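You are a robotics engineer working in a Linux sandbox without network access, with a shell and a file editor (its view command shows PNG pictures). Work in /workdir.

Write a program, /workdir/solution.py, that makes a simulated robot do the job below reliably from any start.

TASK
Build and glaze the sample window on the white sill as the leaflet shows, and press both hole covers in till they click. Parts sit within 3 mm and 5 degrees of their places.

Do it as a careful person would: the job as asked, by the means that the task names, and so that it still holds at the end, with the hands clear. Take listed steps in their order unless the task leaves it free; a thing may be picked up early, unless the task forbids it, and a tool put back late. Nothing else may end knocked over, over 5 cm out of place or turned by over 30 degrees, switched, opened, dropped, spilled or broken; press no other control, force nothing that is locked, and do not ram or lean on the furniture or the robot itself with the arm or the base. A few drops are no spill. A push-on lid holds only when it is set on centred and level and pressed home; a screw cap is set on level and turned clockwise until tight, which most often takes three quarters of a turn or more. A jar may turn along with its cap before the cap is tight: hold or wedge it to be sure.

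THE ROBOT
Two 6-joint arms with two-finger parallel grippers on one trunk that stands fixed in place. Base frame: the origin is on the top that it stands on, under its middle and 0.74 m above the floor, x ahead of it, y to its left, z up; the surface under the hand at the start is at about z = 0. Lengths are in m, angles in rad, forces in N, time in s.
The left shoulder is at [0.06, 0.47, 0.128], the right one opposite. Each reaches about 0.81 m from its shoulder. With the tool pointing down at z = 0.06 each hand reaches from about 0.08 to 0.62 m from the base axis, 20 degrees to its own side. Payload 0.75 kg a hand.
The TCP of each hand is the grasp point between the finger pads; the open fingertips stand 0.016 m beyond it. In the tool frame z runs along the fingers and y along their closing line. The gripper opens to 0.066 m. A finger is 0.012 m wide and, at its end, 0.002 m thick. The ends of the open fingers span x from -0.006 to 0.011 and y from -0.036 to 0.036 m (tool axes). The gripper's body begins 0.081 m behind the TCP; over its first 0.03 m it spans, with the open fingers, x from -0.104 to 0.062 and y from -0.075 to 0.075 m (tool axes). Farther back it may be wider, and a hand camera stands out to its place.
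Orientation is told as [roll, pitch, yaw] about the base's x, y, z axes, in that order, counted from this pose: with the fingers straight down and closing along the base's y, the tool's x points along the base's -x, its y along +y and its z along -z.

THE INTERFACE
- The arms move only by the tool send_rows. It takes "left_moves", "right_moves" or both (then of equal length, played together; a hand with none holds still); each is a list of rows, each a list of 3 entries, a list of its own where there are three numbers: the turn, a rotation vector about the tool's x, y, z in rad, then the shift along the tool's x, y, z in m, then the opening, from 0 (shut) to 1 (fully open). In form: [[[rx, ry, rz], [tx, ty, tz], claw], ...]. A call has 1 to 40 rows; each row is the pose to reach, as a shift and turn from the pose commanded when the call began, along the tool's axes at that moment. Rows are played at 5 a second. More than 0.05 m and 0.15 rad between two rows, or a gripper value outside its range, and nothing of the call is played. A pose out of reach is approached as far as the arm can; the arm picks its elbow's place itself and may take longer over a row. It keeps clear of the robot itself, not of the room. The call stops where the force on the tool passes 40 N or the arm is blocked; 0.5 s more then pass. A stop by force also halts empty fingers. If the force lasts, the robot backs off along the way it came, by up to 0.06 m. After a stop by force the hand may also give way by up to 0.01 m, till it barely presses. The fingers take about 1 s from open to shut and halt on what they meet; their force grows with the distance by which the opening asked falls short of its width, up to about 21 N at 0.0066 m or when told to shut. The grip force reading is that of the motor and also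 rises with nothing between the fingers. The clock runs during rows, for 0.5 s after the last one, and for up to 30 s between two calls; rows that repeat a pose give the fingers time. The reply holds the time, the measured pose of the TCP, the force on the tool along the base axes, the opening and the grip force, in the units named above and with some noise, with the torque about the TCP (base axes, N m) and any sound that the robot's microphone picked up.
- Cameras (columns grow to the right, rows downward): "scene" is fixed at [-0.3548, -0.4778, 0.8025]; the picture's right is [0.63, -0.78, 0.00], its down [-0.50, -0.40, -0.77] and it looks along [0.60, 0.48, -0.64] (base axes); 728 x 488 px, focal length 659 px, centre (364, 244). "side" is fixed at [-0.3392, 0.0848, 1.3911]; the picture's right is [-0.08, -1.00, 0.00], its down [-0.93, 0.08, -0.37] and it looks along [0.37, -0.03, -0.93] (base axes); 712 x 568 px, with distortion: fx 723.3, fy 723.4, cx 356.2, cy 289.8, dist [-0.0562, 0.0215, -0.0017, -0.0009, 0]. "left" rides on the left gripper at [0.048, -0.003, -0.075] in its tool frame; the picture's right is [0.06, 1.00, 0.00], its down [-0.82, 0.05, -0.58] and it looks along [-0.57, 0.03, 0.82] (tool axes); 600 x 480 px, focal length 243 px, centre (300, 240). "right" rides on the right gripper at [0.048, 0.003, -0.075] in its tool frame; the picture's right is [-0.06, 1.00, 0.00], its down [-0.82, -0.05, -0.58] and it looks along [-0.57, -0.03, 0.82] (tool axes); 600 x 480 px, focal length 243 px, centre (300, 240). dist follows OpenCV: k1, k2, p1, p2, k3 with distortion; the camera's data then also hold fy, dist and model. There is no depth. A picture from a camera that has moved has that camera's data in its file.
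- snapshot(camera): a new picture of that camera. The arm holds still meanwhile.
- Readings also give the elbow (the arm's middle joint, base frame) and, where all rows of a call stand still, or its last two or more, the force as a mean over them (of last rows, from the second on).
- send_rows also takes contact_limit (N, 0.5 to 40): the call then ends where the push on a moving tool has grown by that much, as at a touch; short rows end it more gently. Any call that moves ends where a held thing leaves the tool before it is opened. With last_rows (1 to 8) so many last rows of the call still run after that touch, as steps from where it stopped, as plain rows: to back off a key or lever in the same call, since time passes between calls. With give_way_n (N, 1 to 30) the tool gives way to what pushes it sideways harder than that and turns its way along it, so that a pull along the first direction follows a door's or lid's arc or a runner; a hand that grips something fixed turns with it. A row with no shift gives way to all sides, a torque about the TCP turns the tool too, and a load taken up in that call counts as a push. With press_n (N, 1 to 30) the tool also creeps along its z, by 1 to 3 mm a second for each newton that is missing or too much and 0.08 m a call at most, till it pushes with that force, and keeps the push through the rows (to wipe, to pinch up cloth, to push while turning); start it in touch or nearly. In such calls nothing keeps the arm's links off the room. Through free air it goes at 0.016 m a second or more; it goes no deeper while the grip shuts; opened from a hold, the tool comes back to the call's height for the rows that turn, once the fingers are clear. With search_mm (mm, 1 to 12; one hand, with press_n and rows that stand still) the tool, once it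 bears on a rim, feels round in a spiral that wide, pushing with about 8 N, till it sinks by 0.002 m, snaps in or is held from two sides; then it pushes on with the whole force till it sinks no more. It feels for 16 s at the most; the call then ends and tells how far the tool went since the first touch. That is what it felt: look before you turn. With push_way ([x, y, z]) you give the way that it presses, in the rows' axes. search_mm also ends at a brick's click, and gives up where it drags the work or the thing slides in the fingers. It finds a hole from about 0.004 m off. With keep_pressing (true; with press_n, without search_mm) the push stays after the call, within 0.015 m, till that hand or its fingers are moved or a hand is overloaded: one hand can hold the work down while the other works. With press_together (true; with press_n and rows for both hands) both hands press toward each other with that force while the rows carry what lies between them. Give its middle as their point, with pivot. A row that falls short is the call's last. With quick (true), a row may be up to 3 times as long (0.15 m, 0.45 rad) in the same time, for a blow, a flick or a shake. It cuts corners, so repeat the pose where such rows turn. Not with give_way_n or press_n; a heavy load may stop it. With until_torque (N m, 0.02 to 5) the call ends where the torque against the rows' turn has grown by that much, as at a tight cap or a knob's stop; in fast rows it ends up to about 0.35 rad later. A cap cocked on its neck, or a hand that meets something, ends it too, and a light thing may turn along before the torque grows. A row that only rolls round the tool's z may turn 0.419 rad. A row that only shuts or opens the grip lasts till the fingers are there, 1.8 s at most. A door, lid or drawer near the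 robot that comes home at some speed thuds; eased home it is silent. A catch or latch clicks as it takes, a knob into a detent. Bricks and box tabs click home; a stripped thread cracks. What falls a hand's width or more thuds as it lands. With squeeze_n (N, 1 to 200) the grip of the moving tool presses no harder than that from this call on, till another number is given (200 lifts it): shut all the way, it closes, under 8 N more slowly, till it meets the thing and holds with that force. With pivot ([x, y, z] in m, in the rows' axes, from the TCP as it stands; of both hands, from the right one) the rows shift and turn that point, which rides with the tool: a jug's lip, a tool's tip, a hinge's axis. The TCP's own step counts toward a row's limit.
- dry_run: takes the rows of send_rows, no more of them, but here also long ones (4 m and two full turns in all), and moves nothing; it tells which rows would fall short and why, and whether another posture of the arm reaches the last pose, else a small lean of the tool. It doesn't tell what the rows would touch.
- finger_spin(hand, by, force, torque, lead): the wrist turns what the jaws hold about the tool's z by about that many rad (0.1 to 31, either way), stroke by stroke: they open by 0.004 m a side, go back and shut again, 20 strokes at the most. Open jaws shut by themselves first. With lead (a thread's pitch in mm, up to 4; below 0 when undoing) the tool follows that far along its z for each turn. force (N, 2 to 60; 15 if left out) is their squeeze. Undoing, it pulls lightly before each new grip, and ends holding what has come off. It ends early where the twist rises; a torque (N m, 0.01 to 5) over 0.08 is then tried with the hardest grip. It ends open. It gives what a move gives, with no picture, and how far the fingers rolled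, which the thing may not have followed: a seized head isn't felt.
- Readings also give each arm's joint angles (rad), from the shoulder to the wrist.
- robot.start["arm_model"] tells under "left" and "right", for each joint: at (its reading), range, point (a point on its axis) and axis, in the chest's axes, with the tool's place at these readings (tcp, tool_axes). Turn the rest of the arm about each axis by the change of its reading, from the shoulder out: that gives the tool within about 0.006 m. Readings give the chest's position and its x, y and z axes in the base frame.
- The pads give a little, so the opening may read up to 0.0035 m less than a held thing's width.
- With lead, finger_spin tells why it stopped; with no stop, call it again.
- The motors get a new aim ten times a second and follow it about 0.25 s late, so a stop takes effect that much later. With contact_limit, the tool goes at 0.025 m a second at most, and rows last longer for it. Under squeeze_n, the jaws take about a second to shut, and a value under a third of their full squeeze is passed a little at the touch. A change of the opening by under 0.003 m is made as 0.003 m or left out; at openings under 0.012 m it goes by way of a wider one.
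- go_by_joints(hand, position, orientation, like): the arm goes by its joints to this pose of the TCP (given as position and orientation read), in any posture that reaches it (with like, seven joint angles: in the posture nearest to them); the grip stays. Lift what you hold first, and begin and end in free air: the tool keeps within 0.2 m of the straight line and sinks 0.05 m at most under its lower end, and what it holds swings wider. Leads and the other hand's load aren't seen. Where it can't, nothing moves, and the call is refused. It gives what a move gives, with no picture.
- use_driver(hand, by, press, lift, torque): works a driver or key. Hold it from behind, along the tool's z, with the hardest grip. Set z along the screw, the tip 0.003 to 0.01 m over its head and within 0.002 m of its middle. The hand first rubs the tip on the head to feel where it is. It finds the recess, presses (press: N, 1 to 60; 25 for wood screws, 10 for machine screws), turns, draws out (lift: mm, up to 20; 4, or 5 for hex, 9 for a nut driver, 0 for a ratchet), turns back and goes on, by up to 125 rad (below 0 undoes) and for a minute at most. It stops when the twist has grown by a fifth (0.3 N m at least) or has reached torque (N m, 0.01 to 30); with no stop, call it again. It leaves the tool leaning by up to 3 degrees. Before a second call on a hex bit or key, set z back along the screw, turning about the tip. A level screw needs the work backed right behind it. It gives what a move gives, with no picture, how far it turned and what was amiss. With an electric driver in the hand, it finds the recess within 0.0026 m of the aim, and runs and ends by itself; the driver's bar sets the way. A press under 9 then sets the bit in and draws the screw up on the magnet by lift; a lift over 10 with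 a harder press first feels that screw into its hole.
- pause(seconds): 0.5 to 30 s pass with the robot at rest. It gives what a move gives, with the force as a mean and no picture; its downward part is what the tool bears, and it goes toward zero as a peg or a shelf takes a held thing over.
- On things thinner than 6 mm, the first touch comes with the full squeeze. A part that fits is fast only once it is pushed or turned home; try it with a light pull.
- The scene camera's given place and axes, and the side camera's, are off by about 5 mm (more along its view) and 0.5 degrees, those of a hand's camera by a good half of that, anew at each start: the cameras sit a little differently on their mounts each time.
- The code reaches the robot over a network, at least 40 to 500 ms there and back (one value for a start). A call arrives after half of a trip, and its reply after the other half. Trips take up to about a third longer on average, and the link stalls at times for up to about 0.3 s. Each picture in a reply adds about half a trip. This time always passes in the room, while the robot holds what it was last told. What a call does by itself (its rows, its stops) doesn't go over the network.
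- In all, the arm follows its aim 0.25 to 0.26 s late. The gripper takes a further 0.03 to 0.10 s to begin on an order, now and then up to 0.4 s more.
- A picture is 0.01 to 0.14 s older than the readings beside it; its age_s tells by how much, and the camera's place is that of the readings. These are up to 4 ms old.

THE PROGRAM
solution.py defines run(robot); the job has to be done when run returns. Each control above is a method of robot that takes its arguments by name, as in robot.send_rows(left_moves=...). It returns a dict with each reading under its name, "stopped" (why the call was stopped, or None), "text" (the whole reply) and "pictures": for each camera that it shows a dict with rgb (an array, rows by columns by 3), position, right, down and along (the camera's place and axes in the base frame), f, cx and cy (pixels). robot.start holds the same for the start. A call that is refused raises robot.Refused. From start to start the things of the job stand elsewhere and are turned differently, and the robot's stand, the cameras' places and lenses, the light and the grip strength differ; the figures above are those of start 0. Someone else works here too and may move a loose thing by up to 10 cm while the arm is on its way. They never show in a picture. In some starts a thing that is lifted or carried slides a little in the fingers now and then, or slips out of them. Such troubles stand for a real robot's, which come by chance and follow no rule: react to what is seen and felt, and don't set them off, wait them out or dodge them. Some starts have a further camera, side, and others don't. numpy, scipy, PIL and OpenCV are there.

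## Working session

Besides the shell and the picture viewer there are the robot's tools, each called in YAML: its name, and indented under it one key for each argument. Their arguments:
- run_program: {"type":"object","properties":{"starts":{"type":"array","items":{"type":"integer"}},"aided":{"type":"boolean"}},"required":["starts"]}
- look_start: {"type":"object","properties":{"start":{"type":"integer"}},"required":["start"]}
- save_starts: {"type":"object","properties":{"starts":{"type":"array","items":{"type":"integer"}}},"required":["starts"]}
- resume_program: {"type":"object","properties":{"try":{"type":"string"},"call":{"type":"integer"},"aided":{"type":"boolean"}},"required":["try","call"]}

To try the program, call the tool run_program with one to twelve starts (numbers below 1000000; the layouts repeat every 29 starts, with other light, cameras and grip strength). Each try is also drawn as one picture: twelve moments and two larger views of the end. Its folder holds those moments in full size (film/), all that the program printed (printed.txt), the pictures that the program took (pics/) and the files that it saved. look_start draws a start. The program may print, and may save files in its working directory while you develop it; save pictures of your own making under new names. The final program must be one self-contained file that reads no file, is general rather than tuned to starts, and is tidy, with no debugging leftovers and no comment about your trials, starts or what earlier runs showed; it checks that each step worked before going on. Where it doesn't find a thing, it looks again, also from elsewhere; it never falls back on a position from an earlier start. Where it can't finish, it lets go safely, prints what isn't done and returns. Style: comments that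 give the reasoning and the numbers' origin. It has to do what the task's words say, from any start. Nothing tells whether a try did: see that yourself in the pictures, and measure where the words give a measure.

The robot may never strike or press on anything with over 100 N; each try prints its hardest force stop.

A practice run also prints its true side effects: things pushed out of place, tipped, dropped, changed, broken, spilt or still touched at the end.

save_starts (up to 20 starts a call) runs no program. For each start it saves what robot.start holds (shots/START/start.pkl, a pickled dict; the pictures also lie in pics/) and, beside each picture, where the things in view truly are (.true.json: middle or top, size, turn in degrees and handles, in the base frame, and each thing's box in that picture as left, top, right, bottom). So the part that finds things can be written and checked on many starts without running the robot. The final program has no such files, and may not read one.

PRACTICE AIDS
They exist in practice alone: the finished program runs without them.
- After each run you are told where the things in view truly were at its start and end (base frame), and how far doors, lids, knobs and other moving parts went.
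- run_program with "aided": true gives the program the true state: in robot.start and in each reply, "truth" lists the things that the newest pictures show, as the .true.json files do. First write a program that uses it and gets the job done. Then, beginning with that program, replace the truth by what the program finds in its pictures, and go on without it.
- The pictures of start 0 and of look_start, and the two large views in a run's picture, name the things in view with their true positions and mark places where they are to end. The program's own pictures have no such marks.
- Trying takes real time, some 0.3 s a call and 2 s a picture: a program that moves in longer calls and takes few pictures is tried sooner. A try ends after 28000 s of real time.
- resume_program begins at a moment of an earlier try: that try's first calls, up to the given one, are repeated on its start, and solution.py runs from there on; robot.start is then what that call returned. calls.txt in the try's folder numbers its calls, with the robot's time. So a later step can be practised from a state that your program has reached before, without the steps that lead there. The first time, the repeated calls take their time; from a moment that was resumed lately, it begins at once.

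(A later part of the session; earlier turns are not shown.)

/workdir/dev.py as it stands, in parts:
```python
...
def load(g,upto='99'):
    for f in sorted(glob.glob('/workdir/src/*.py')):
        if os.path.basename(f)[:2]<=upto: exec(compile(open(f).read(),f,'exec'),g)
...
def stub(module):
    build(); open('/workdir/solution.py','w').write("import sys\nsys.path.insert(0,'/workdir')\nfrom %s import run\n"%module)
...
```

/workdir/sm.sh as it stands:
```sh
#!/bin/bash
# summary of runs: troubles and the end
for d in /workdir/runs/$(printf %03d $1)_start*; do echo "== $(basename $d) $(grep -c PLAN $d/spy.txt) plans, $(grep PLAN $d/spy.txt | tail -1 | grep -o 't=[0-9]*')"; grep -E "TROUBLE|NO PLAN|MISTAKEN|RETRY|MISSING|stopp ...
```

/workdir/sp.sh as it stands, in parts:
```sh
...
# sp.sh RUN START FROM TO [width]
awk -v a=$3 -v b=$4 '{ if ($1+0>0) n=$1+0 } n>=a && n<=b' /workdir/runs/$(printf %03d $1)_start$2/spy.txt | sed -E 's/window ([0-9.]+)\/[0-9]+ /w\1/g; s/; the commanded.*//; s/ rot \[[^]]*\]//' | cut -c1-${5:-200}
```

View /workdir/runs/052_start2082/film.png

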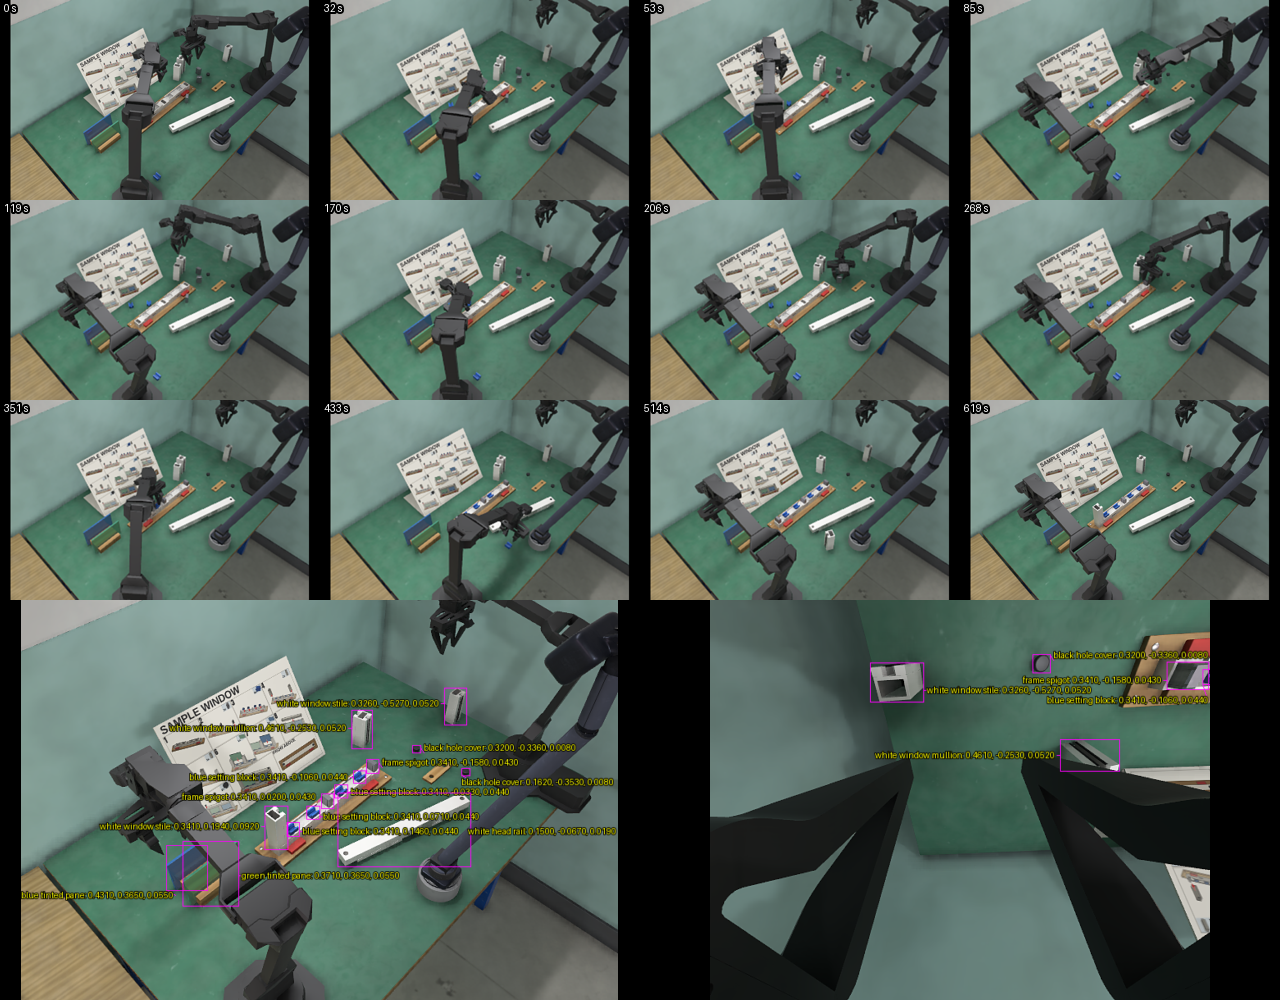

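View /workdir/runs/052_start2090/film.png

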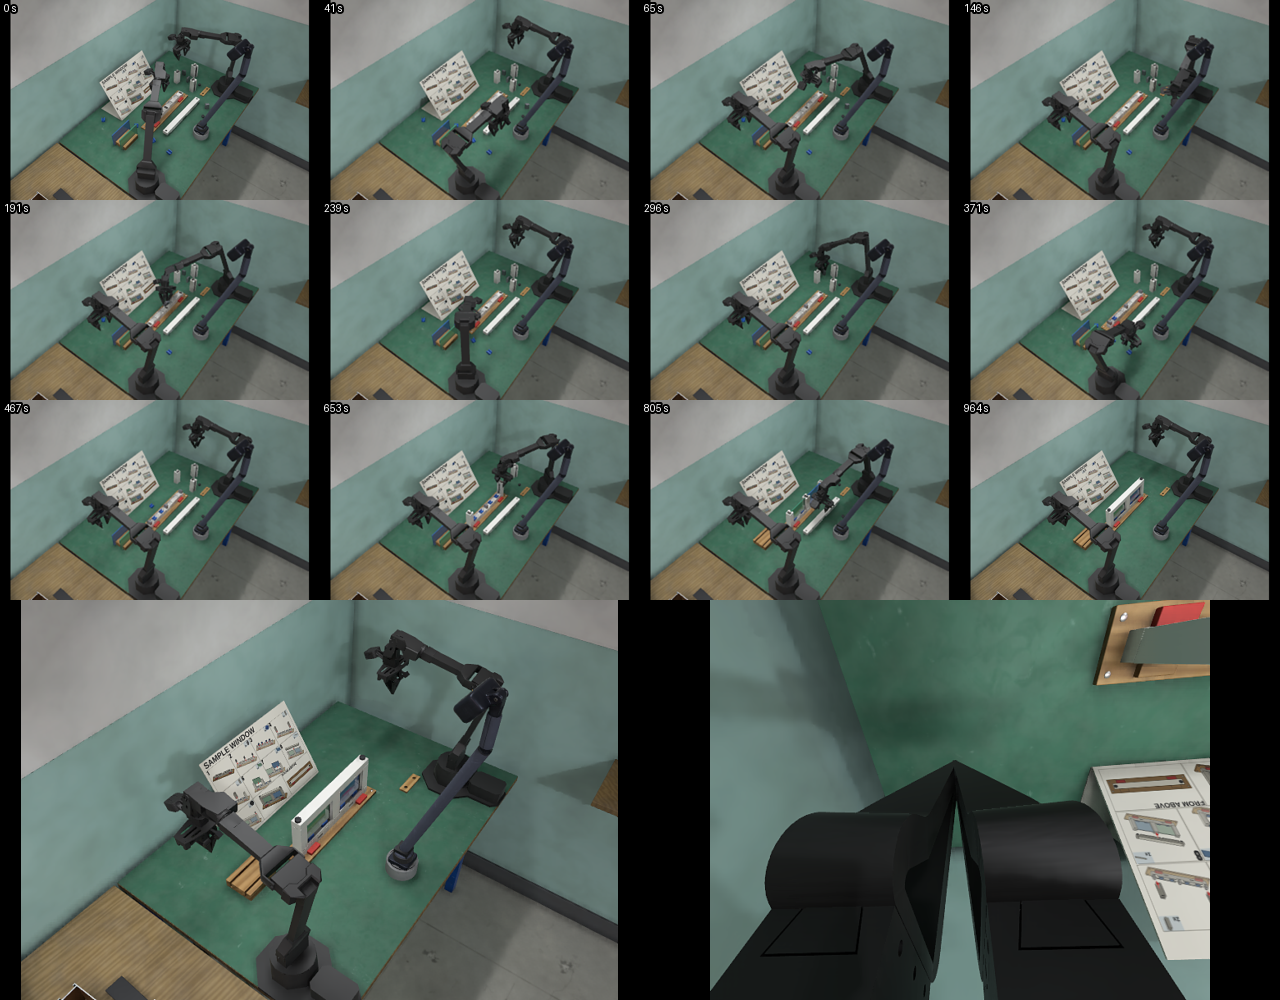

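```bash
cd /workdir && python - <<'E'
import cv2,glob,json,numpy as np
fs=sorted(glob.glob('runs/052_start2082/pics/*_right.png'))[-12:]
for f in fs:
    j=json.load(open(f[:-4]+'.json')); print(f[-13:],np.round(j['position'],3),np.round(j['along'],2))
print(j.keys())
im=[cv2.imread(f) for f in fs[:4]]
cv2.imwrite('v/a.png',np.vstack([np.hstack(im[:2]),np.hstack(im[2:])]))
E
sed -n '/^def resting_fit/,/^def /p' src/*.py; sed -n '/^class Fit/,/^def /p' src/30_vision.py; sed -n '/^def best_of/,/^def best_fit/p' src/30_vision.py
```

```text
335_right.png [ 0.279 -0.522  0.2  ] [ 0.59 -0.1  -0.8 ]
337_right.png [ 0.412 -0.248  0.204] [ 0.65  0.02 -0.76]
339_right.png [ 0.282 -0.522  0.198] [ 0.59 -0.1  -0.8 ]
342_right.png [ 0.414 -0.249  0.203] [ 0.65  0.02 -0.76]
344_right.png [ 0.285 -0.522  0.199] [ 0.59 -0.1  -0.8 ]
346_right.png [ 0.414 -0.251  0.205] [ 0.65  0.01 -0.76]
348_right.png [ 0.284 -0.523  0.2  ] [ 0.59 -0.09 -0.8 ]
350_right.png [ 0.414 -0.248  0.205] [ 0.65  0.01 -0.76]
352_right.png [ 0.284 -0.523  0.2  ] [ 0.59 -0.09 -0.8 ]
354_right.png [ 0.414 -0.248  0.204] [ 0.65  0.01 -0.76]
357_right.png [ 0.283 -0.522  0.199] [ 0.59 -0.09 -0.8 ]
359_right.png [ 0.414 -0.249  0.204] [ 0.65  0.01 -0.76]
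dict_keys(['position', 'right', 'down', 'along', 'f', 'cx', 'cy', 'age_s'])
def resting_fit(shape, pose, sights, slack, reaches, blockers):
    """Fit a part that rests on something level: it may shift by slack, and turn about the upright."""
    frame = shift(*apply(pose, shape.middle))
    return fit_edges(shape, pose, sights, frame, [slack, slack, MM, 0.005, 0.005, 0.1], reaches, blockers)


def turned_fit(shape, pose, sights, blockers):
class Fit:
    """pose; information about a twist in the fit's frame; hits: for each picture, how well each
    of the edges' samples was found there (0 to 1)."""

    def __init__(self, pose, information, hits):
        self.pose, self.information = pose, information
        counts, found = np.array([[len(some), some.sum()] for some in hits]).reshape(-1, 2).T
        # A near picture that shows a part end on must not outvote one that shows it from the side.
        votes = np.minimum(counts, 60)
        self.support = (votes * found / counts).sum() / max(votes.sum(), 1)
        self.found = found.sum()
        self.merit = self.support * min(self.found / 14, 1)     # a few samples prove nothing
        self.gain = self.found - 0.35 * counts.sum()            # beyond what chance would find
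        self.worth = self.gain * self.merit                     # for poses that show unlike outlines


def fit_edges(shape, pose, sights, frame, sigma, reaches=(6, 4, 3, 2), blockers=()):
```

View /workdir/v/a.png

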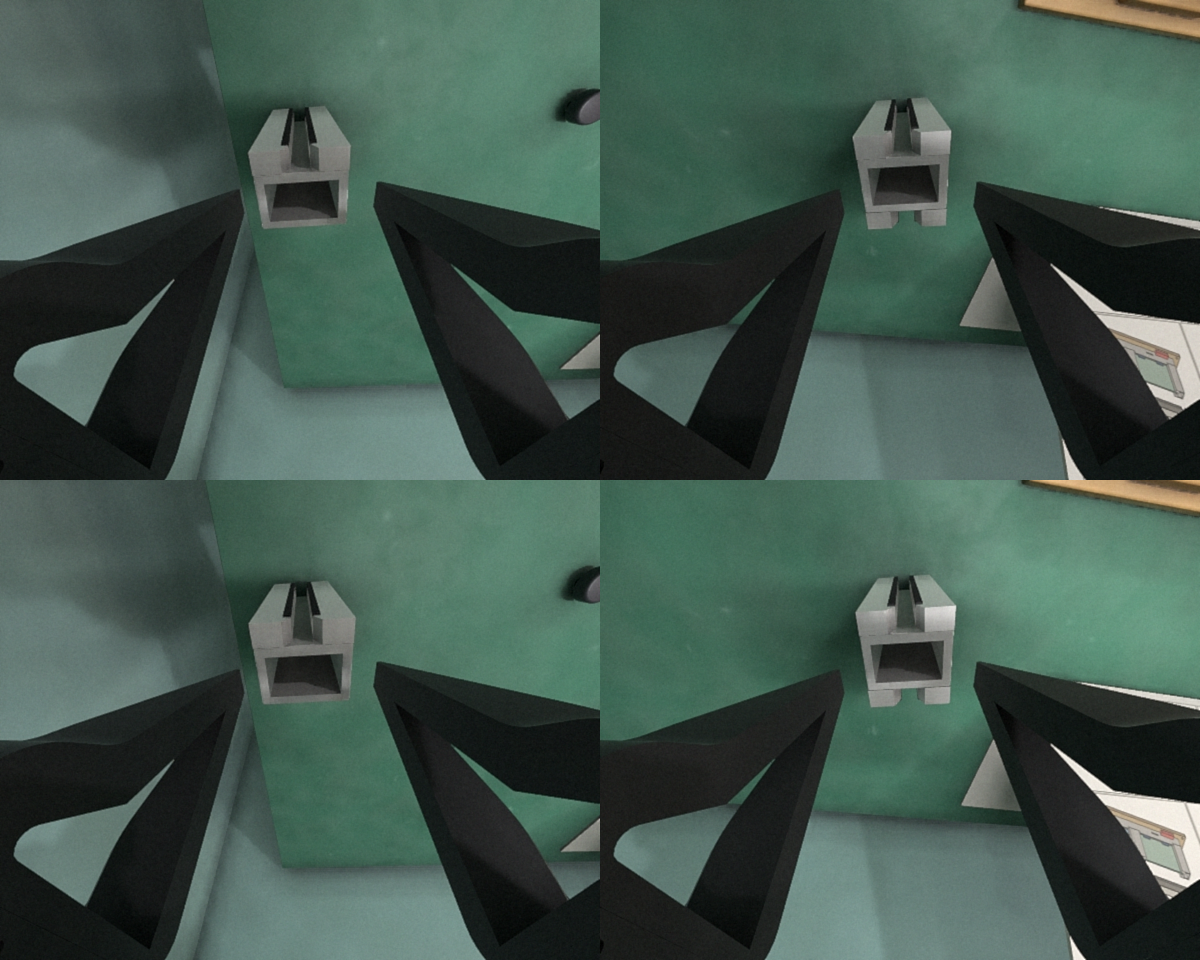

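```bash
cd /workdir && cat from.json; python -c "import dev; dev.stub('y1')"; cat spy.py | sed -n 1,130p; nproc; ls -d runs/0[34]*/log.pkl runs/05*/log.pkl | wc -l; sed -n '/^def make_post/,/^def /p' src/20_shapes.py
```

```text
null
# development prints and overlays, patched in from outside
import dev, full, numpy as np, cv2, time, sys
from full import *
S=np.array([1e3]*3+[1/DEG]*3); G={'pics':True,'quiet':0}
def f1(v): return '['+' '.join('%.1f'%x for x in v)+']'
def P(*a): print(*a,file=G['f'],flush=True)
def wrap(cls,name):
    old=getattr(cls,name)
    def deco(f): setattr(cls,name,lambda *a,**k:f(old,*a,**k))
    return deco
def install(robot,job):
    G['robot']=robot; G['job']=job; G['f']=open('spy.txt','w'); G['t0']=time.time()
    N=lambda:G['robot'].n
    @wrap(Arm,'glide')
    def _(old,s,goal,*a,**k):
        point=s.holding.in_hand[:3,3] if s.holding else PAD; z=apply(s.pose(),point)[2]; r=old(s,goal,*a,**k)
        P('  %d %s dz %.1f miss %s rot %s Fz %.0f %s %s'%(N(),s.side[0],(apply(goal,point)[2]-z)*1e3,f1((apply(s.pose(),point)-apply(goal,point))*1e3),f1(to_twist(s.pose()@inverse(goal))[3:]/DEG),s.reading('contact_force')[2],sound(s),r or '')); return r
    @wrap(Arm,'stir')
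    def _(old,s,goal,*a,**k):
        point=s.holding.in_hand[:3,3]; r=old(s,goal,*a,**k)
        P('  %d %s stir miss %s Fz %.0f %s %s'%(N(),s.side[0],f1((apply(s.pose(),point)-apply(goal,point))*1e3),s.reading('contact_force')[2],sound(s),r or '')); return r
    @wrap(Insertion,'draw_back')
    def _(old,s): P(N(),'RETRY',s.place.name,f1(s.miss()*S)); return old(s)
    @wrap(Room,'intrusion')
    def _(old,s,*a):
        r=old(s,*a)
        if r>0 and G['job'].room.arms[0].holding!=G['job'].room.arms[1].holding: P(N(),'INTRUSION %.1f'%(r*1e3))
        return r
    @wrap(Arm,'follow')
    def _(old,s,path,*a,**k):
        r=old(s,path,*a,**k); P('  %d %s to %s %s %s'%(N(),s.side[0],(s.pose()[:3,3]*1e3).round(),sound(s),r or '')); return r
    @wrap(Arm,'grip')
    def _(old,s,*a,**k):
        p=apply(s.pose(),PAD); r=old(s,*a,**k); P('  %d grip %.1f -> %.1f moved %s %s'%(N(),s.opening*1e3,s.gap*1e3,f1((apply(s.pose(),PAD)-p)*1e3),sound(s))); return r
    @wrap(Arm,'look')
    def _(old,s):
        v=old(s); v.n=N(); return v
    @wrap(full,'fit_edges')
    def _(old,shape,pose,sights,frame,*a,**k):
        r=old(shape,pose,sights,frame,*a,**k)
        if not G['quiet']:
            d=G.setdefault('fits',{}); key=shape.name+(str(sights[0][0].n) if shape.name=='window' else '')
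            if key not in d or r.merit>d[key][0].merit: d[key]=(r,shape,pose,sights,frame,a[2] if len(a)>2 else ())
        return r
    def flush(tag,extra=''):
        ims={}; out=[]
        for r,shape,pose,sights,frame,bl in G.pop('fits',{}).values():
            out.append('%s %.2f/%.0f %s'%(shape.name[:6],r.support,r.found,f1((to_twist(inverse(frame)@r.pose@inverse(pose)@frame)*S)[:3 if shape.name=='window' else 6])))
            for v,c in sights:
                if hasattr(v,'n') and G['pics']: ims[v.n]=dev.draw(vars(full),v,c,shape,r.pose,ims.get(v.n),sc=2,blockers=bl,col=(0,255,255) if shape.name=='window' else (255,0,255))
        for n,im in ims.items(): cv2.imwrite('o%03d.jpg'%n,im,[1,80])
        P('  %d %s'%(N(),tag),' '.join(out),extra)
    for name in('see_loose','check_seated'):
        @wrap(Hands,name)
        def _(old,s,*a,name=name,**k):
            G.pop('fits',0)
            try: return old(s,*a,**k)
            finally: flush(name[-6:])
    @wrap(Hands,'see_held')
    def _(old,s,arm,near=None,*a,**k):
        G.pop('fits',0); x=''; before=arm.holding.in_hand
        try:
            r=old(s,arm,near,*a,**k); x='slid %s'%f1((to_twist(shift(*-PAD)@arm.holding.in_hand@inverse(before)@shift(*PAD))*S)[[0,2,4]])
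            if near is not None and G.get('seat') is not None: x+=' AT '+f1(offset(r@arm.pose()@arm.holding.in_hand,G['seat'])*S)+true_at(arm.holding)
            return r
        finally: flush('held',x)
    @wrap(Hands,'was_mistaken')
    def _(old,s,view,thing):
        G['quiet']+=1; was=thing.pose
        try: r=old(s,view,thing)
        finally: G['quiet']-=1
        if r: P(N(),'MISTAKEN',thing.shape.name,'' if thing.pose is None else f1(offset(thing.pose,was)*S))
        return r
    @wrap(Hands,'seat')
    def _(old,s,arm,seat,place): G['seat']=seat; return old(s,arm,seat,place)
    for cls,name in((Survey,'search'),(Survey,'refit_leaflet'),(Calibration,'see_sill')):
        @wrap(cls,name)
        def _(old,s,*a,name=name,**k):
            G['quiet']+=1; was=[t for t in job.room.things if t.pose is None]; t0=time.time()
            try: r=old(s,*a,**k)
            finally: G['quiet']-=1
            if name=='search': P(N(),'search %d views %.0fs:'%(len(a[0]),time.time()-t0),'; '.join('%s %s'%(t.shape.name[:7],'MISSING' if t.pose is None else '%s up%.1f'%((t.middle()*1e3).round().astype(int),t.pose[2,2])) for t in was))
            if name=='see_sill' and not r: P(N(),'sill not seen')
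            return r
    @wrap(Finder,'find_fallen')
    def _(old,s,t):
        G['quiet']+=1; t0=time.time(); was=t.pose
        try: old(s,t)
        finally: G['quiet']-=1
        P(N(),'fallen %.0fs'%(time.time()-t0),'same' if t.pose is was else '%s tilt %.0f'%((t.middle()*1e3).round(),np.arccos(t.pose[2,2])/DEG)); tell(t.shape,True)
    @wrap(Job,'plan')
    def _(old,s,place,own):
        t0=time.time(); c=old(s,place,own)
        if not c: P(N(),'NO PLAN',place.name,'(%.0fs)'%(time.time()-t0)); return c
        tl=lambda p:np.sign(c.grasp[2,0])*np.arccos(-(p@c.grasp)[2,2].clip(-1,1))/DEG
        P(N(),'PLAN',place.name,c.arm.side,'from',(c.thing.middle()*1e3).round(),'tilt %.0f/%.0f w %.0f pad %s cost %.1f'%(tl(c.start),tl(c.pose),c.width*1e3,f1(apply(c.grasp,PAD)*1e3),c.cost),'direct' if c.place else (c.pose[:2,3]*1e3).round(),'(%.0fs, t=%.0f)'%(time.time()-t0,time.time()-G['t0'])); return c
    @wrap(Job,'step')
    def _(old,s,place):
        if G.get('save',1): dev.save(s,'s%03d.pkl'%N(),full)
        try: return old(s,place)
        except Trouble as e: P(N(),'TROUBLE',e); tell(place.shape,True); raise
        except Exception as e:
            import traceback; P(N(),'TROUBLE!',repr(e),'' if isinstance(e,Hopeless) else traceback.format_exc()); raise
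        finally:
            if place.thing: tell(place.shape,False,place)
def sound(arm):
    r=arm.link.readings; return 'heard=%s'%r['heard'] if r.get('heard') else ''
def tell(shape,all_,place=None):
    for t in G['robot'].truth or []:
        if getattr(full,dev.NAMES.get(t['name'],'STAND')) is shape and ((t['tilt']>1 if all_ else norm(t['centre']-place.thing.middle())<.02)):
            P('  truth',t['centre'],'yaw',t['yaw'],'tilt',t['tilt'],t['foot_top_z'])

def true_at(thing):
    T=G['robot'].truth
    if not T: return ''
    job=G['job']; seat=apply(G['seat'],thing.shape.middle); c=[t for t in T if getattr(full,dev.NAMES.get(t['name'],'STAND')) is thing.shape]
    for t in T:
        if t['name']=='frame spigot' and abs(t['centre'][2]-.043)<.0011:
            for pl in job.places[:3]:
                d=t['centre']-apply(job.survey.jig.pose@pl.pose,SPIGOT.middle)
                if norm(d)<.015: G.setdefault('bias',{})[pl.name]=d*[1,1,0]
    if not c: return ''
    now=apply(job.room.arms[job.room.arms[1].holding is thing].pose()@thing.in_hand,thing.shape.middle); t=min(c,key=lambda t:norm(t['centre']-now))
    b=np.mean(list(G['bias'].values()),0) if G.get('bias') else 0
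    return ' TRUE %s t%d'%(((t['centre']-seat-b)*1e3).round().astype(int),t['tilt'])
2
88
def make_post(name, grooves):
    """A tube, 23.8 x 36 outside, with a glazing groove toward each side of x in grooves."""
    h, wall, lip = POST_HEIGHT, 11.9, 11.9 + GROOVE_DEPTH
    back = -lip if -1 in grooves else -wall
    edges = rectangle(-8.2, 8.2, -14.2, 14.2, h) + rectangle(-8.2, 8.2, -14.2, 14.2, 0)
    solids = []
    for side in (-1, 1):
        y = side * 18
        edges += ring([(back, y, 0), (lip, y, 0), (lip, y, h), (back, y, h)])
        solids += [box(side * 8.2, side * wall, -18, 18, 0, h), box(-wall, wall, side * 14.2, y, 0, h)]
        if side not in grooves:
            edges += [((side * wall, -18, z), (side * wall, 18, z)) for z in (0, h)]
            continue
        inner, outer = side * wall, side * lip
        edges += [((inner, -6.9, h), (inner, 6.9, h)), ((inner, -3.8, 0), (inner, 3.8, 0))]
        for s in (-1, 1):
            face = [(s * 18, h), (s * 6.9, h), (s * 3.8, h - 6), (s * 3.8, 0), (s * 18, 0)]
            edges += ring([(outer, *p) for p in face])[:-1]
            edges += [((inner, *p), (outer, *p)) for p in face[1:4]]
            solids += [box(side * 8.2, outer, s * 6.9, s * 18, 0, h),
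                       box(side * 8.2, outer, s * 3.8, s * 18, 0, h - 6)]
    marks = patch(PLAIN, (back + 3, lip - 3), (-15, 15), np.linspace(4, h - 3, 7))
    return Shape(name, edges, solids, marks)


PANE_HALF, PANE_HEIGHT = 75.4, 98.0


def make_pane(name):
```

run_program:
  starts: [2082,2087]
  aided: true

```text
start 2082: the program ran to its end; ended at 1063 s after 592 calls; force stops 0; side effects: none; picture: runs/053_start2082/film.png
truly, at the start (base frame, m): frame spigot middle [0.323, -0.254, 0.023], turned 135.0 degrees; white window stile middle [0.435, -0.19, 0.052], turned -66.0 degrees; frame spigot middle [0.37, -0.308, 0.023], turned 93.0 degrees; white window mullion middle [0.461, -0.253, 0.052], turned 11.0 degrees; frame spigot middle [0.278, -0.094, 0.023], turned -148.0 degrees; white window stile middle [0.326, -0.527, 0.052], turned -180.0 degrees; blue setting block middle [0.487, 0.392, 0.009], turned 91.0 degrees; blue setting block middle [0.466, 0.137, 0.009], turned -31.0 degrees; blue setting block middle [0.084, 0.331, 0.009], turned 2.0 degrees; blue setting block middle [0.407, 0.062, 0.009], turned 135.0 degrees; green tinted pane middle [0.371, 0.365, 0.055], turned -90.0 degrees; blue tinted pane middle [0.431, 0.365, 0.055], turned -90.0 degrees; white head rail middle [0.15, -0.067, 0.019], turned 74.0 degrees; black hole cover middle [0.32, -0.336, 0.008], turned -175.0 degrees; black hole cover middle [0.162, -0.353, 0.008], turned 122.0 degrees; leaflet middle [0.6, 0.067, 0.133], turned -91.0 degrees
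truly, at the end (base frame, m): frame spigot middle [0.341, 0.02, 0.043], turned -90.0 degrees; white window stile middle [0.342, 0.194, 0.092], turned -90.0 degrees; frame spigot middle [0.341, -0.158, 0.043], turned 90.0 degrees; white window mullion middle [0.341, 0.02, 0.092], turned -90.0 degrees; frame spigot middle [0.341, 0.198, 0.043], turned -90.0 degrees; white window stile middle [0.341, -0.154, 0.092], turned 90.0 degrees; blue setting block middle [0.341, 0.146, 0.044], turned -90.0 degrees; blue setting block middle [0.341, -0.033, 0.044], turned -90.0 degrees; blue setting block middle [0.342, 0.071, 0.044], turned 90.0 degrees; blue setting block middle [0.341, -0.106, 0.044], turned -90.0 degrees; green tinted pane middle [0.341, 0.11, 0.092], turned 90.0 degrees; blue tinted pane middle [0.34, -0.07, 0.092], turned 90.0 degrees; white head rail middle [0.341, 0.019, 0.148], turned 90.0 degrees; black hole cover middle [0.342, 0.197, 0.167], turned -52.0 degrees; black hole cover middle [0.341, -0.159, 0.167], turned 106.0 degrees
blue pane: the blue pane does not sit right
The window is built and both covers have clicked.

start 2087: the program ran to its end; ended at 2181 s after 1122 calls; force stops 0; side effects: none; picture: runs/053_start2087/film.png
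truly, at the start (base frame, m): frame spigot middle [0.073, 0.125, 0.023], turned 4.0 degrees; white window stile middle [0.403, -0.093, 0.052], turned 170.0 degrees; frame spigot middle [0.227, -0.1, 0.023], turned -28.0 degrees; white window mullion middle [0.401, -0.186, 0.052], turned 50.0 degrees; frame spigot middle [0.258, -0.179, 0.023], turned 114.0 degrees; white window stile middle [0.362, -0.254, 0.052], turned -39.0 degrees; blue setting block middle [0.217, 0.422, 0.009], turned 131.0 degrees; blue setting block middle [0.437, 0.275, 0.009], turned 67.0 degrees; blue setting block middle [0.207, 0.324, 0.009], turned -118.0 degrees; blue setting block middle [0.424, 0.203, 0.009], turned 134.0 degrees; green tinted pane middle [0.321, 0.415, 0.055], turned -90.0 degrees; blue tinted pane middle [0.381, 0.415, 0.055], turned -90.0 degrees; white head rail middle [0.159, 0.038, 0.019], turned -85.0 degrees; black hole cover middle [0.093, -0.234, 0.008], turned -152.0 degrees; black hole cover middle [0.079, -0.352, 0.008], turned -58.0 degrees; leaflet middle [0.567, 0.059, 0.133], turned -91.0 degrees
truly, at the end (base frame, m): frame spigot middle [0.291, 0.248, 0.043], turned 90.0 degrees; white window stile middle [0.292, 0.243, 0.092], turned -90.0 degrees; frame spigot middle [0.291, 0.07, 0.043], turned 90.0 degrees; white window mullion middle [0.292, 0.069, 0.092], turned -90.0 degrees; frame spigot middle [0.291, -0.108, 0.043], turned 90.0 degrees; white window stile middle [0.292, -0.104, 0.092], turned 90.0 degrees; blue setting block middle [0.292, 0.195, 0.044], turned -90.0 degrees; blue setting block middle [0.291, 0.018, 0.044], turned -90.0 degrees; blue setting block middle [0.291, 0.121, 0.044], turned -90.0 degrees; blue setting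 block middle [0.291, -0.057, 0.044], turned 90.0 degrees; green tinted pane middle [0.292, 0.158, 0.092], turned -90.0 degrees; blue tinted pane middle [0.292, -0.021, 0.092], turned -90.0 degrees; white head rail middle [0.292, 0.07, 0.148], turned -90.0 degrees; black hole cover middle [0.291, 0.248, 0.167], turned -78.0 degrees; black hole cover middle [0.292, -0.108, 0.167], turned 178.0 degrees
setting block 4: the setting block 4 has shifted too far in the fingers
left hole cover: the left hole cover does not go in
left hole cover: the left hole cover does not go in
left hole cover: the left hole cover does not go in
left hole cover: the left hole cover does not go in
left hole cover: the left hole cover does not go in
The window is built and both covers have clicked.
```

```bash
cd /workdir && cp old/solution_052.py solution.py; ./sm.sh 53 170 70
```

```text
== 053_start2082 20 plans, t=772
297 MISTAKEN stile [8.6 -0.2 0.2 -0.2 1.1 179.9]
416 TROUBLE the blue pane does not sit right
== 053_start2087 23 plans, t=1849
73 RETRY left spigot [0.4 -3.8 22.8 -0.1 -0.9 0.3]
80 RETRY left spigot [-0.7 -0.7 18.9 0.7 -0.5 -0.0]
87 RETRY left spigot [4.9 -5.3 20.4 -1.1 -1.1 0.1]
94 RETRY left spigot [4.1 -2.1 20.0 -0.3 -0.8 0.1]
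101 RETRY left spigot [6.3 -4.3 20.3 -1.2 -1.3 0.4]
131 RETRY middle spigot [1.9 -2.3 21.0 -0.7 -0.1 -0.5]
138 RETRY middle spigot [-0.6 -1.0 18.7 -0.2 -0.1 -0.7]
145 RETRY middle spigot [2.6 -2.2 20.2 -0.5 -0.6 -0.4]
216 RETRY setting block 1 [-0.5 -0.4 2.6 -0.4 -0.6 0.1]
223 RETRY setting block 1 [2.8 -3.9 5.6 -1.1 -0.8 -0.1]
230 RETRY setting block 1 [2.6 -3.5 5.9 -0.8 -0.4 0.1]
237 RETRY setting block 1 [2.3 -5.1 5.5 -1.1 -1.2 -0.1]
244 RETRY setting block 1 [2.9 -1.3 5.4 -0.7 -2.2 -0.0]
275 RETRY setting block 2 [2.9 -1.4 5.2 -0.6 -0.6 -0.1]
304 RETRY setting block 3 [-0.1 -1.3 4.9 -0.6 -1.5 0.1]
311 RETRY setting block 3 [0.0 -2.2 5.6 -0.5 -0.1 0.2]
335 TROUBLE the setting block 4 has shifted too far in the fingers
360 RETRY setting block 4 [1.9 -0.7 5.7 -0.7 -0.9 0.3]
409 RETRY left stile [3.0 -4.2 27.1 1.1 -0.4 0.8]
416 RETRY left stile [3.7 -3.3 27.4 1.0 -0.8 0.4]
618 RETRY left hole cover [4.2 -1.7 6.4 -0.7 -0.6 -0.2]
625 RETRY left hole cover [3.9 -2.6 6.9 -0.9 -0.8 -0.0]
632 RETRY left hole cover [1.9 -1.9 5.8 -0.5 0.0 -0.1]
639 RETRY left hole cover [5.7 -2.0 6.7 -0.6 0.1 -0.2]
646 RETRY left hole cover [3.6 -2.9 7.0 -0.3 -0.9 0.1]
653 RETRY left hole cover [3.9 -0.6 6.4 -0.7 -0.1 -0.3]
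660 RETRY left hole cover [0.8 -1.2 5.0 -0.7 0.2 -0.3]
667 RETRY left hole cover [7.5 -3.0 7.3 -0.5 -0.2 -0.0]
669 TROUBLE the left hole cover does not go in
697 RETRY left hole cover [2.0 -0.7 4.6 -0.6 -0.8 0.5]
704 RETRY left hole cover [1.7 -0.8 4.4 -0.8 -0.8 -0.0]
711 RETRY left hole cover [-0.5 -1.1 4.4 -0.5 -0.5 0.2]
718 RETRY left hole cover [2.8 -0.9 4.3 -0.4 -0.8 0.4]
725 RETRY left hole cover [1.2 -2.1 4.2 -0.4 -0.6 0.2]
732 RETRY left hole cover [1.9 -0.7 4.5 -0.8 -0.6 0.1]
739 RETRY left hole cover [-1.2 -1.9 4.9 -0.8 -0.5 0.1]
746 RETRY left hole cover [3.7 -1.8 4.7 -0.4 -0.5 -0.1]
748 TROUBLE the left hole cover does not go in
773 RETRY left hole cover [4.1 -1.8 6.0 -1.0 -0.3 -0.2]
780 RETRY left hole cover [2.9 -0.6 6.1 -0.7 -0.3 0.3]
787 RETRY left hole cover [2.3 -1.1 5.9 -0.5 -0.2 -0.1]
794 RETRY left hole cover [4.6 -0.5 6.5 -0.7 -0.9 -0.3]
801 RETRY left hole cover [3.4 -3.0 6.5 -0.4 -0.7 -0.0]
808 RETRY left hole cover [2.9 -1.9 6.1 -0.3 -0.2 -0.0]
815 RETRY left hole cover [1.0 -2.0 5.2 -0.5 -0.1 -0.2]
822 RETRY left hole cover [7.1 -2.4 7.2 -0.4 -0.2 -0.4]
824 TROUBLE the left hole cover does not go in
850 RETRY left hole cover [3.6 -2.1 6.4 -0.5 -0.3 -0.1]
857 RETRY left hole cover [4.2 -1.2 5.9 -0.7 -0.2 -0.3]
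864 RETRY left hole cover [-2.7 -1.8 5.5 -0.4 -1.1 0.2]
871 RETRY left hole cover [4.2 -3.0 6.7 -0.6 -0.5 -0.1]
878 RETRY left hole cover [3.5 -2.5 6.6 -0.6 -0.3 -0.5]
885 RETRY left hole cover [4.2 -1.1 6.9 -0.3 -0.8 -0.2]
892 RETRY left hole cover [-3.1 -0.6 4.1 -0.7 -0.9 -0.1]
899 RETRY left hole cover [6.6 -1.7 7.0 -0.9 -1.3 -0.3]
901 TROUBLE the left hole cover does not go in
929 RETRY left hole cover [0.5 -2.1 4.1 -0.7 -0.5 -0.0]
936 RETRY left hole cover [0.8 -1.6 4.5 -0.6 -0.5 0.1]
943 RETRY left hole cover [1.0 -1.9 4.8 -0.6 -0.7 -0.0]
950 RETRY left hole cover [3.6 0.2 4.7 -0.4 -0.6 0.2]
957 RETRY left hole cover [2.0 -1.6 4.4 -0.5 -0.5 0.1]
964 RETRY left hole cover [1.8 -0.0 4.5 -0.5 -0.6 0.1]
971 RETRY left hole cover [-1.1 -1.9 5.1 -0.7 -0.5 -0.0]
978 RETRY left hole cover [4.0 -0.5 4.9 -0.5 -0.6 -0.0]
980 TROUBLE the left hole cover does not go in
1005 RETRY left hole cover [0.9 -1.4 4.7 -1.0 -0.6 0.2]
1012 RETRY left hole cover [1.1 -1.7 4.7 -0.8 -0.5 -0.1]
1019 RETRY left hole cover [-0.2 -2.0 4.5 -0.8 -0.8 0.2]
1026 RETRY left hole cover [2.8 -1.3 4.4 -0.7 -0.7 0.0]
1033 RETRY left hole cover [1.5 -2.6 4.5 -0.6 -0.6 0.1]
```

```bash
cd /workdir && n=$(grep -n "PLAN head rail" runs/053_start2087/spy.txt | head -1 | cut -d: -f1); sed -n "$((n+12)),$((n+95))p" runs/053_start2087/spy.txt | sed -E 's/window ([0-9.]+)\/[0-9]+ /w\1/g; s/; the commanded.*//; s/ rot \[[^]]*\]//' | cut -c1-200
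```

```text
  567 held w0.00[0.0 -0.0 0.0] w0.85[1.9 -0.4 1.8] head r 0.66/450 [-2.3 -0.2 -3.1 -0.8 0.2 -0.0] slid [-1.9 1.9 0.2] AT [-1.4 -1.9 48.1 -0.6 -1.0 -0.1] TRUE [ 0 -1 49] t1
  568 l dz -20.1 miss [-2.3 -0.7 -2.3] Fz 2  
  570 held w0.00[0.0 -0.0 0.0] w0.86[1.8 -0.2 1.8] head r 0.70/465 [-0.2 -0.1 -0.3 -0.9 0.1 0.0] slid [-0.2 -0.3 0.1] AT [-2.2 -0.9 26.0 0.2 0.1 -0.6] TRUE [ 0  0 26] t1
  571 l dz -8.0 miss [-1.5 -0.6 -0.7] Fz 0  
  572 l stir miss [-1.0 -0.5 0.3] Fz -1  
  574 held w0.00[0.0 -0.0 0.0] w0.85[1.9 -0.0 1.6] head r 0.70/415 [-0.3 -0.1 -0.2 -0.6 -0.1 -0.0] slid [-0.3 -0.2 -0.1] AT [-1.2 -0.9 6.9 0.0 0.5 0.0] TRUE [1 0 8] t1
  575 l dz -8.9 miss [-0.8 -1.3 2.8] Fz 0  
  577 held w0.00[0.0 -0.0 0.0] w0.85[1.9 -0.1 1.5] head r 0.73/419 [-1.0 -0.1 -0.2 -0.4 -0.1 -0.0] slid [-1.0 -0.3 -0.1] AT [-0.8 -2.3 1.1 -0.2 0.1 0.1] TRUE [1 0 1] t1
  579 grip 48.7 -> 48.7 moved [-0.3 -1.0 2.6] 
  580 l dz 45.0 miss [-0.9 -0.6 2.4] Fz -5  
  582 seated w0.98[-0.0 -0.3 -2.1] w0.85[1.8 -0.2 1.5] head r 0.71/437 [0.5 -0.0 -0.6 0.0 -0.6 0.0] 
  truth [0.292, 0.07, 0.148] yaw -90.0 tilt 0 [0.129, 0.166]
582 PLAN left hole cover right from [  96. -235.    9.] tilt 0/0 w 21 pad [0.0 0.0 14.0] cost 2.0 [150.  30.] (1s, t=881)
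  583 l to [341. 448. 295.]  
  584 r to [  98. -228.   74.]  
  585 _loose hole c 0.83/18 [-1.2 1.1 -0.0 -0.0 0.0 0.2] 
  586 r dz -25.2 miss [0.9 0.2 0.3] Fz 3  
  587 r dz -14.3 miss [-0.1 1.0 1.0] Fz 4  
  588 r dz -11.0 miss [-0.3 -0.4 0.8] Fz 5  
  589 _loose hole c 0.78/34 [-0.7 0.3 -0.1 0.0 -0.0 0.2] 
  591 grip 0.0 -> 19.4 moved [0.3 -0.4 -0.3] 
  592 r dz 15.0 miss [0.5 0.1 0.1] Fz -6  
  593 r to [146.  30.  63.]  
  594 held hole c 0.95/24 [0.3 -0.0 -0.5 0.0 -0.1 -0.0] slid [0.3 -0.5 -0.1]
  595 r dz -21.4 miss [1.8 -0.0 -1.2] Fz 3  
  596 r dz -8.8 miss [0.5 1.7 0.9] Fz 5  
  597 r dz -9.9 miss [-0.5 1.1 3.1] Fz 11  
  599 grip 34.4 -> 34.5 moved [0.2 -0.3 0.5] 
  600 r dz 45.0 miss [0.1 0.8 0.7] Fz -6  
  601 _loose hole c 0.80/18 [-0.4 0.4 0.2 -0.0 -0.0 -0.4] 
601 PLAN left hole cover left from [150.  30.   8.] tilt 0/0 w 21 pad [0.0 0.0 14.0] cost 0.5 direct (1s, t=903)
  602 r to [ 341. -450.  290.]  
  603 l to [147.  30.  72.]  
  604 _loose hole c 0.83/18 [2.1 -0.5 -0.0 -0.0 0.0 -0.4] 
  605 l dz -23.8 miss [-0.2 -0.3 -0.9] Fz 5  
  606 l dz -13.1 miss [0.2 0.6 -1.2] Fz 4  
  607 l dz -8.8 miss [0.2 0.7 -0.0] Fz 3  
  608 _loose hole c 0.86/38 [-0.1 0.4 -0.4 -0.0 0.0 0.4] 
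  610 grip 0.0 -> 19.4 moved [0.5 0.3 -0.2] 
  611 l dz 15.0 miss [-0.1 -0.2 0.9] Fz -7  
  612 l to [293. 244. 224.]  
  613 held w0.73[1.8 -0.4 0.0] hole c 0.79/18 [-1.6 -0.2 -2.0 0.0 0.7 0.0] slid [-1.6 -2.1 -21.3] AT [-10.5 -1.2 42.5 -0.5 20.4 -0.5] TRUE [-4 -1 40] t1
613 INTRUSION 1.6
  614 l dz -23.6 miss [-0.3 0.2 -0.1] Fz 3  
  615 held w0.92[2.1 -0.3 0.2] hole c 0.95/26 [-0.2 -0.2 1.0 -0.0 0.0 0.0] slid [-0.6 0.8 0.0] AT [-0.8 0.0 17.7 0.3 0.3 0.1] TRUE [ 5  0 17] t21
  616 l dz -8.7 miss [0.3 -0.2 0.7] Fz 3  
  617 l stir miss [3.1 -1.5 6.7] Fz 10  
  618 held w0.40[1.0 -0.2 -0.2] hole c 0.98/27 [-0.0 -0.1 0.1 -0.0 0.0 0.0] slid [-0.1 0.1 0.0] AT [4.1 -1.6 6.4 -0.7 -0.6 -0.2] TRUE [ 7 -2  5] t22
618 RETRY left hole cover [4.2 -1.7 6.4 -0.7 -0.6 -0.2]
  619 l dz 19.6 miss [-1.0 -0.4 -0.8] Fz -5  
  620 held w0.90[2.1 0.1 -0.2] hole c 0.97/26 [-0.0 -0.1 0.3 0.0 0.1 0.0] slid [-0.2 0.3 0.1] AT [1.8 -2.3 24.9 -0.8 -1.0 -0.0] TRUE [ 6 -1 24] t22
620 INTRUSION 0.1
  621 l dz -5.9 miss [-0.8 0.2 -0.4] Fz 3  
  622 held w0.91[2.1 -0.2 -0.1] hole c 0.98/26 [-0.0 -0.1 0.1 0.0 0.0 0.0] slid [-0.1 0.1 0.0] AT [-0.8 0.5 18.4 0.1 0.1 -0.2] TRUE [ 4  1 17] t20
  623 l dz -9.4 miss [0.3 0.3 0.2] Fz 5  
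  624 l stir miss [3.5 -2.0 7.0] Fz 7  
  625 held w0.54[1.6 0.4 -0.3] hole c 0.98/27 [0.0 -0.1 -0.2 0.0 0.0 0.0] slid [0.1 -0.2 0.0] AT [3.9 -2.6 6.9 -0.9 -0.8 -0.1] TRUE [ 7 -2  6] t22
625 RETRY left hole cover [3.9 -2.6 6.9 -0.9 -0.8 -0.0]
  626 l dz 19.1 miss [-0.4 -0.3 -0.8] Fz -5  
  627 held w0.90[2.2 -0.2 0.1] hole c 0.95/26 [0.0 -0.1 0.0 0.0 0.1 0.0] slid [0.0 0.0 0.1] AT [2.7 -2.2 24.7 -1.1 -1.1 -0.0] TRUE [ 8 -2 24] t22
627 INTRUSION 0.1
  628 l dz -5.7 miss [0.3 0.3 -0.6] Fz 3  
  629 held w0.90[2.0 -0.2 0.2] hole c 0.98/27 [-0.0 -0.1 0.1 0.0 0.0 0.0] slid [-0.1 0.1 0.0] AT [-1.1 0.4 18.2 -0.2 0.1 0.1] TRUE [ 4  0 17] t20
  630 l dz -9.2 miss [0.8 0.0 -0.6] Fz 3  
  631 l stir miss [1.5 -1.7 5.8] Fz 5  
  632 held w0.22[-2.0 -0.5 0.3] hole c 0.98/27 [0.0 -0.1 -0.2 0.0 0.0 0.0] slid [0.1 -0.2 0.0] AT [1.9 -1.9 5.8 -0.5 0.0 -0.1] TRUE [ 4 -2  5] t21
632 RETRY left hole cover [1.9 -1.9 5.8 -0.5 0.0 -0.1]
  633 l dz 20.2 miss [0.3 -0.3 1.0] Fz -6  
  634 held w0.90[2.2 -0.4 0.0] hole c 0.98/26 [-0.0 -0.1 0.2 0.0 -0.0 0.0] slid [-0.1 0.2 -0.0] AT [-0.3 -1.7 26.7 -0.4 -0.9 -0.2] TRUE [ 5 -2 26] t21
  635 l dz -7.7 miss [0.6 0.5 -0.0] Fz 4  
  636 held w0.90[2.5 -0.2 0.4] hole c 0.98/26 [0.0 -0.1 -0.0 0.0 -0.0 0.0] slid [0.0 -0.0 -0.0] AT [1.8 0.3 18.6 0.1 -0.2 -0.3] TRUE [ 7  0 18] t21
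  637 l dz -9.6 miss [-0.0 -0.2 -0.3] Fz 4  
  638 l stir miss [1.7 -1.7 6.6] Fz 7  
  639 held w0.25[1.3 0.4 -0.5] hole c 0.98/27 [0.0 -0.1 -0.2 0.0 0.0 0.0] slid [0.1 -0.2 0.0] AT [5.7 -2.0 6.7 -0.6 0.1 -0.2] TRUE [ 8 -2  6] t21
639 RETRY left hole cover [5.7 -2.0 6.7 -0.6 0.1 -0.2]
  640 l dz 19.3 miss [-0.4 0.0 1.8] Fz -6  
  641 held w0.90[1.9 -0.6 0.3] hole c 0.95/26 [0.0 -0.1 0.0 0.0 0.1 0.0] slid [0.0 0.0 0.1] AT [3.1 -1.3 27.5 -0.9 -0.6 -0.2] TRUE [ 8 -1 27] t21
641 INTRUSION 0.1
  642 l dz -8.4 miss [0.1 1.3 -0.4] Fz 4  
  643 held w0.91[1.9 -0.4 0.4] hole c 0.98/26 [-0.1 -0.1 0.1 0.0 -0.0 0.0] slid [-0.1 0.1 -0.0] AT [0.0 -0.1 18.4 -0.1 0.1 -0.0] TRUE [ 5  0 18] t20
  644 l dz -9.4 miss [-0.7 0.1 -0.2] Fz 5  
  645 l stir miss [3.2 -1.4 6.8] Fz 8  
  646 held w0.56[1.5 -0.2 -0.1] hole c 0.98/27 [0.0 -0.1 -0.2 0.0 -0.0 0.0] slid [0.1 -0.1 -0.0] AT [3.5 -2.9 7.0 -0.3 -0.9 0.1] TRUE [ 8 -3  6] t22
646 RETRY left hole cover [3.6 -2.9 7.0 -0.3 -0.9 0.1]
```

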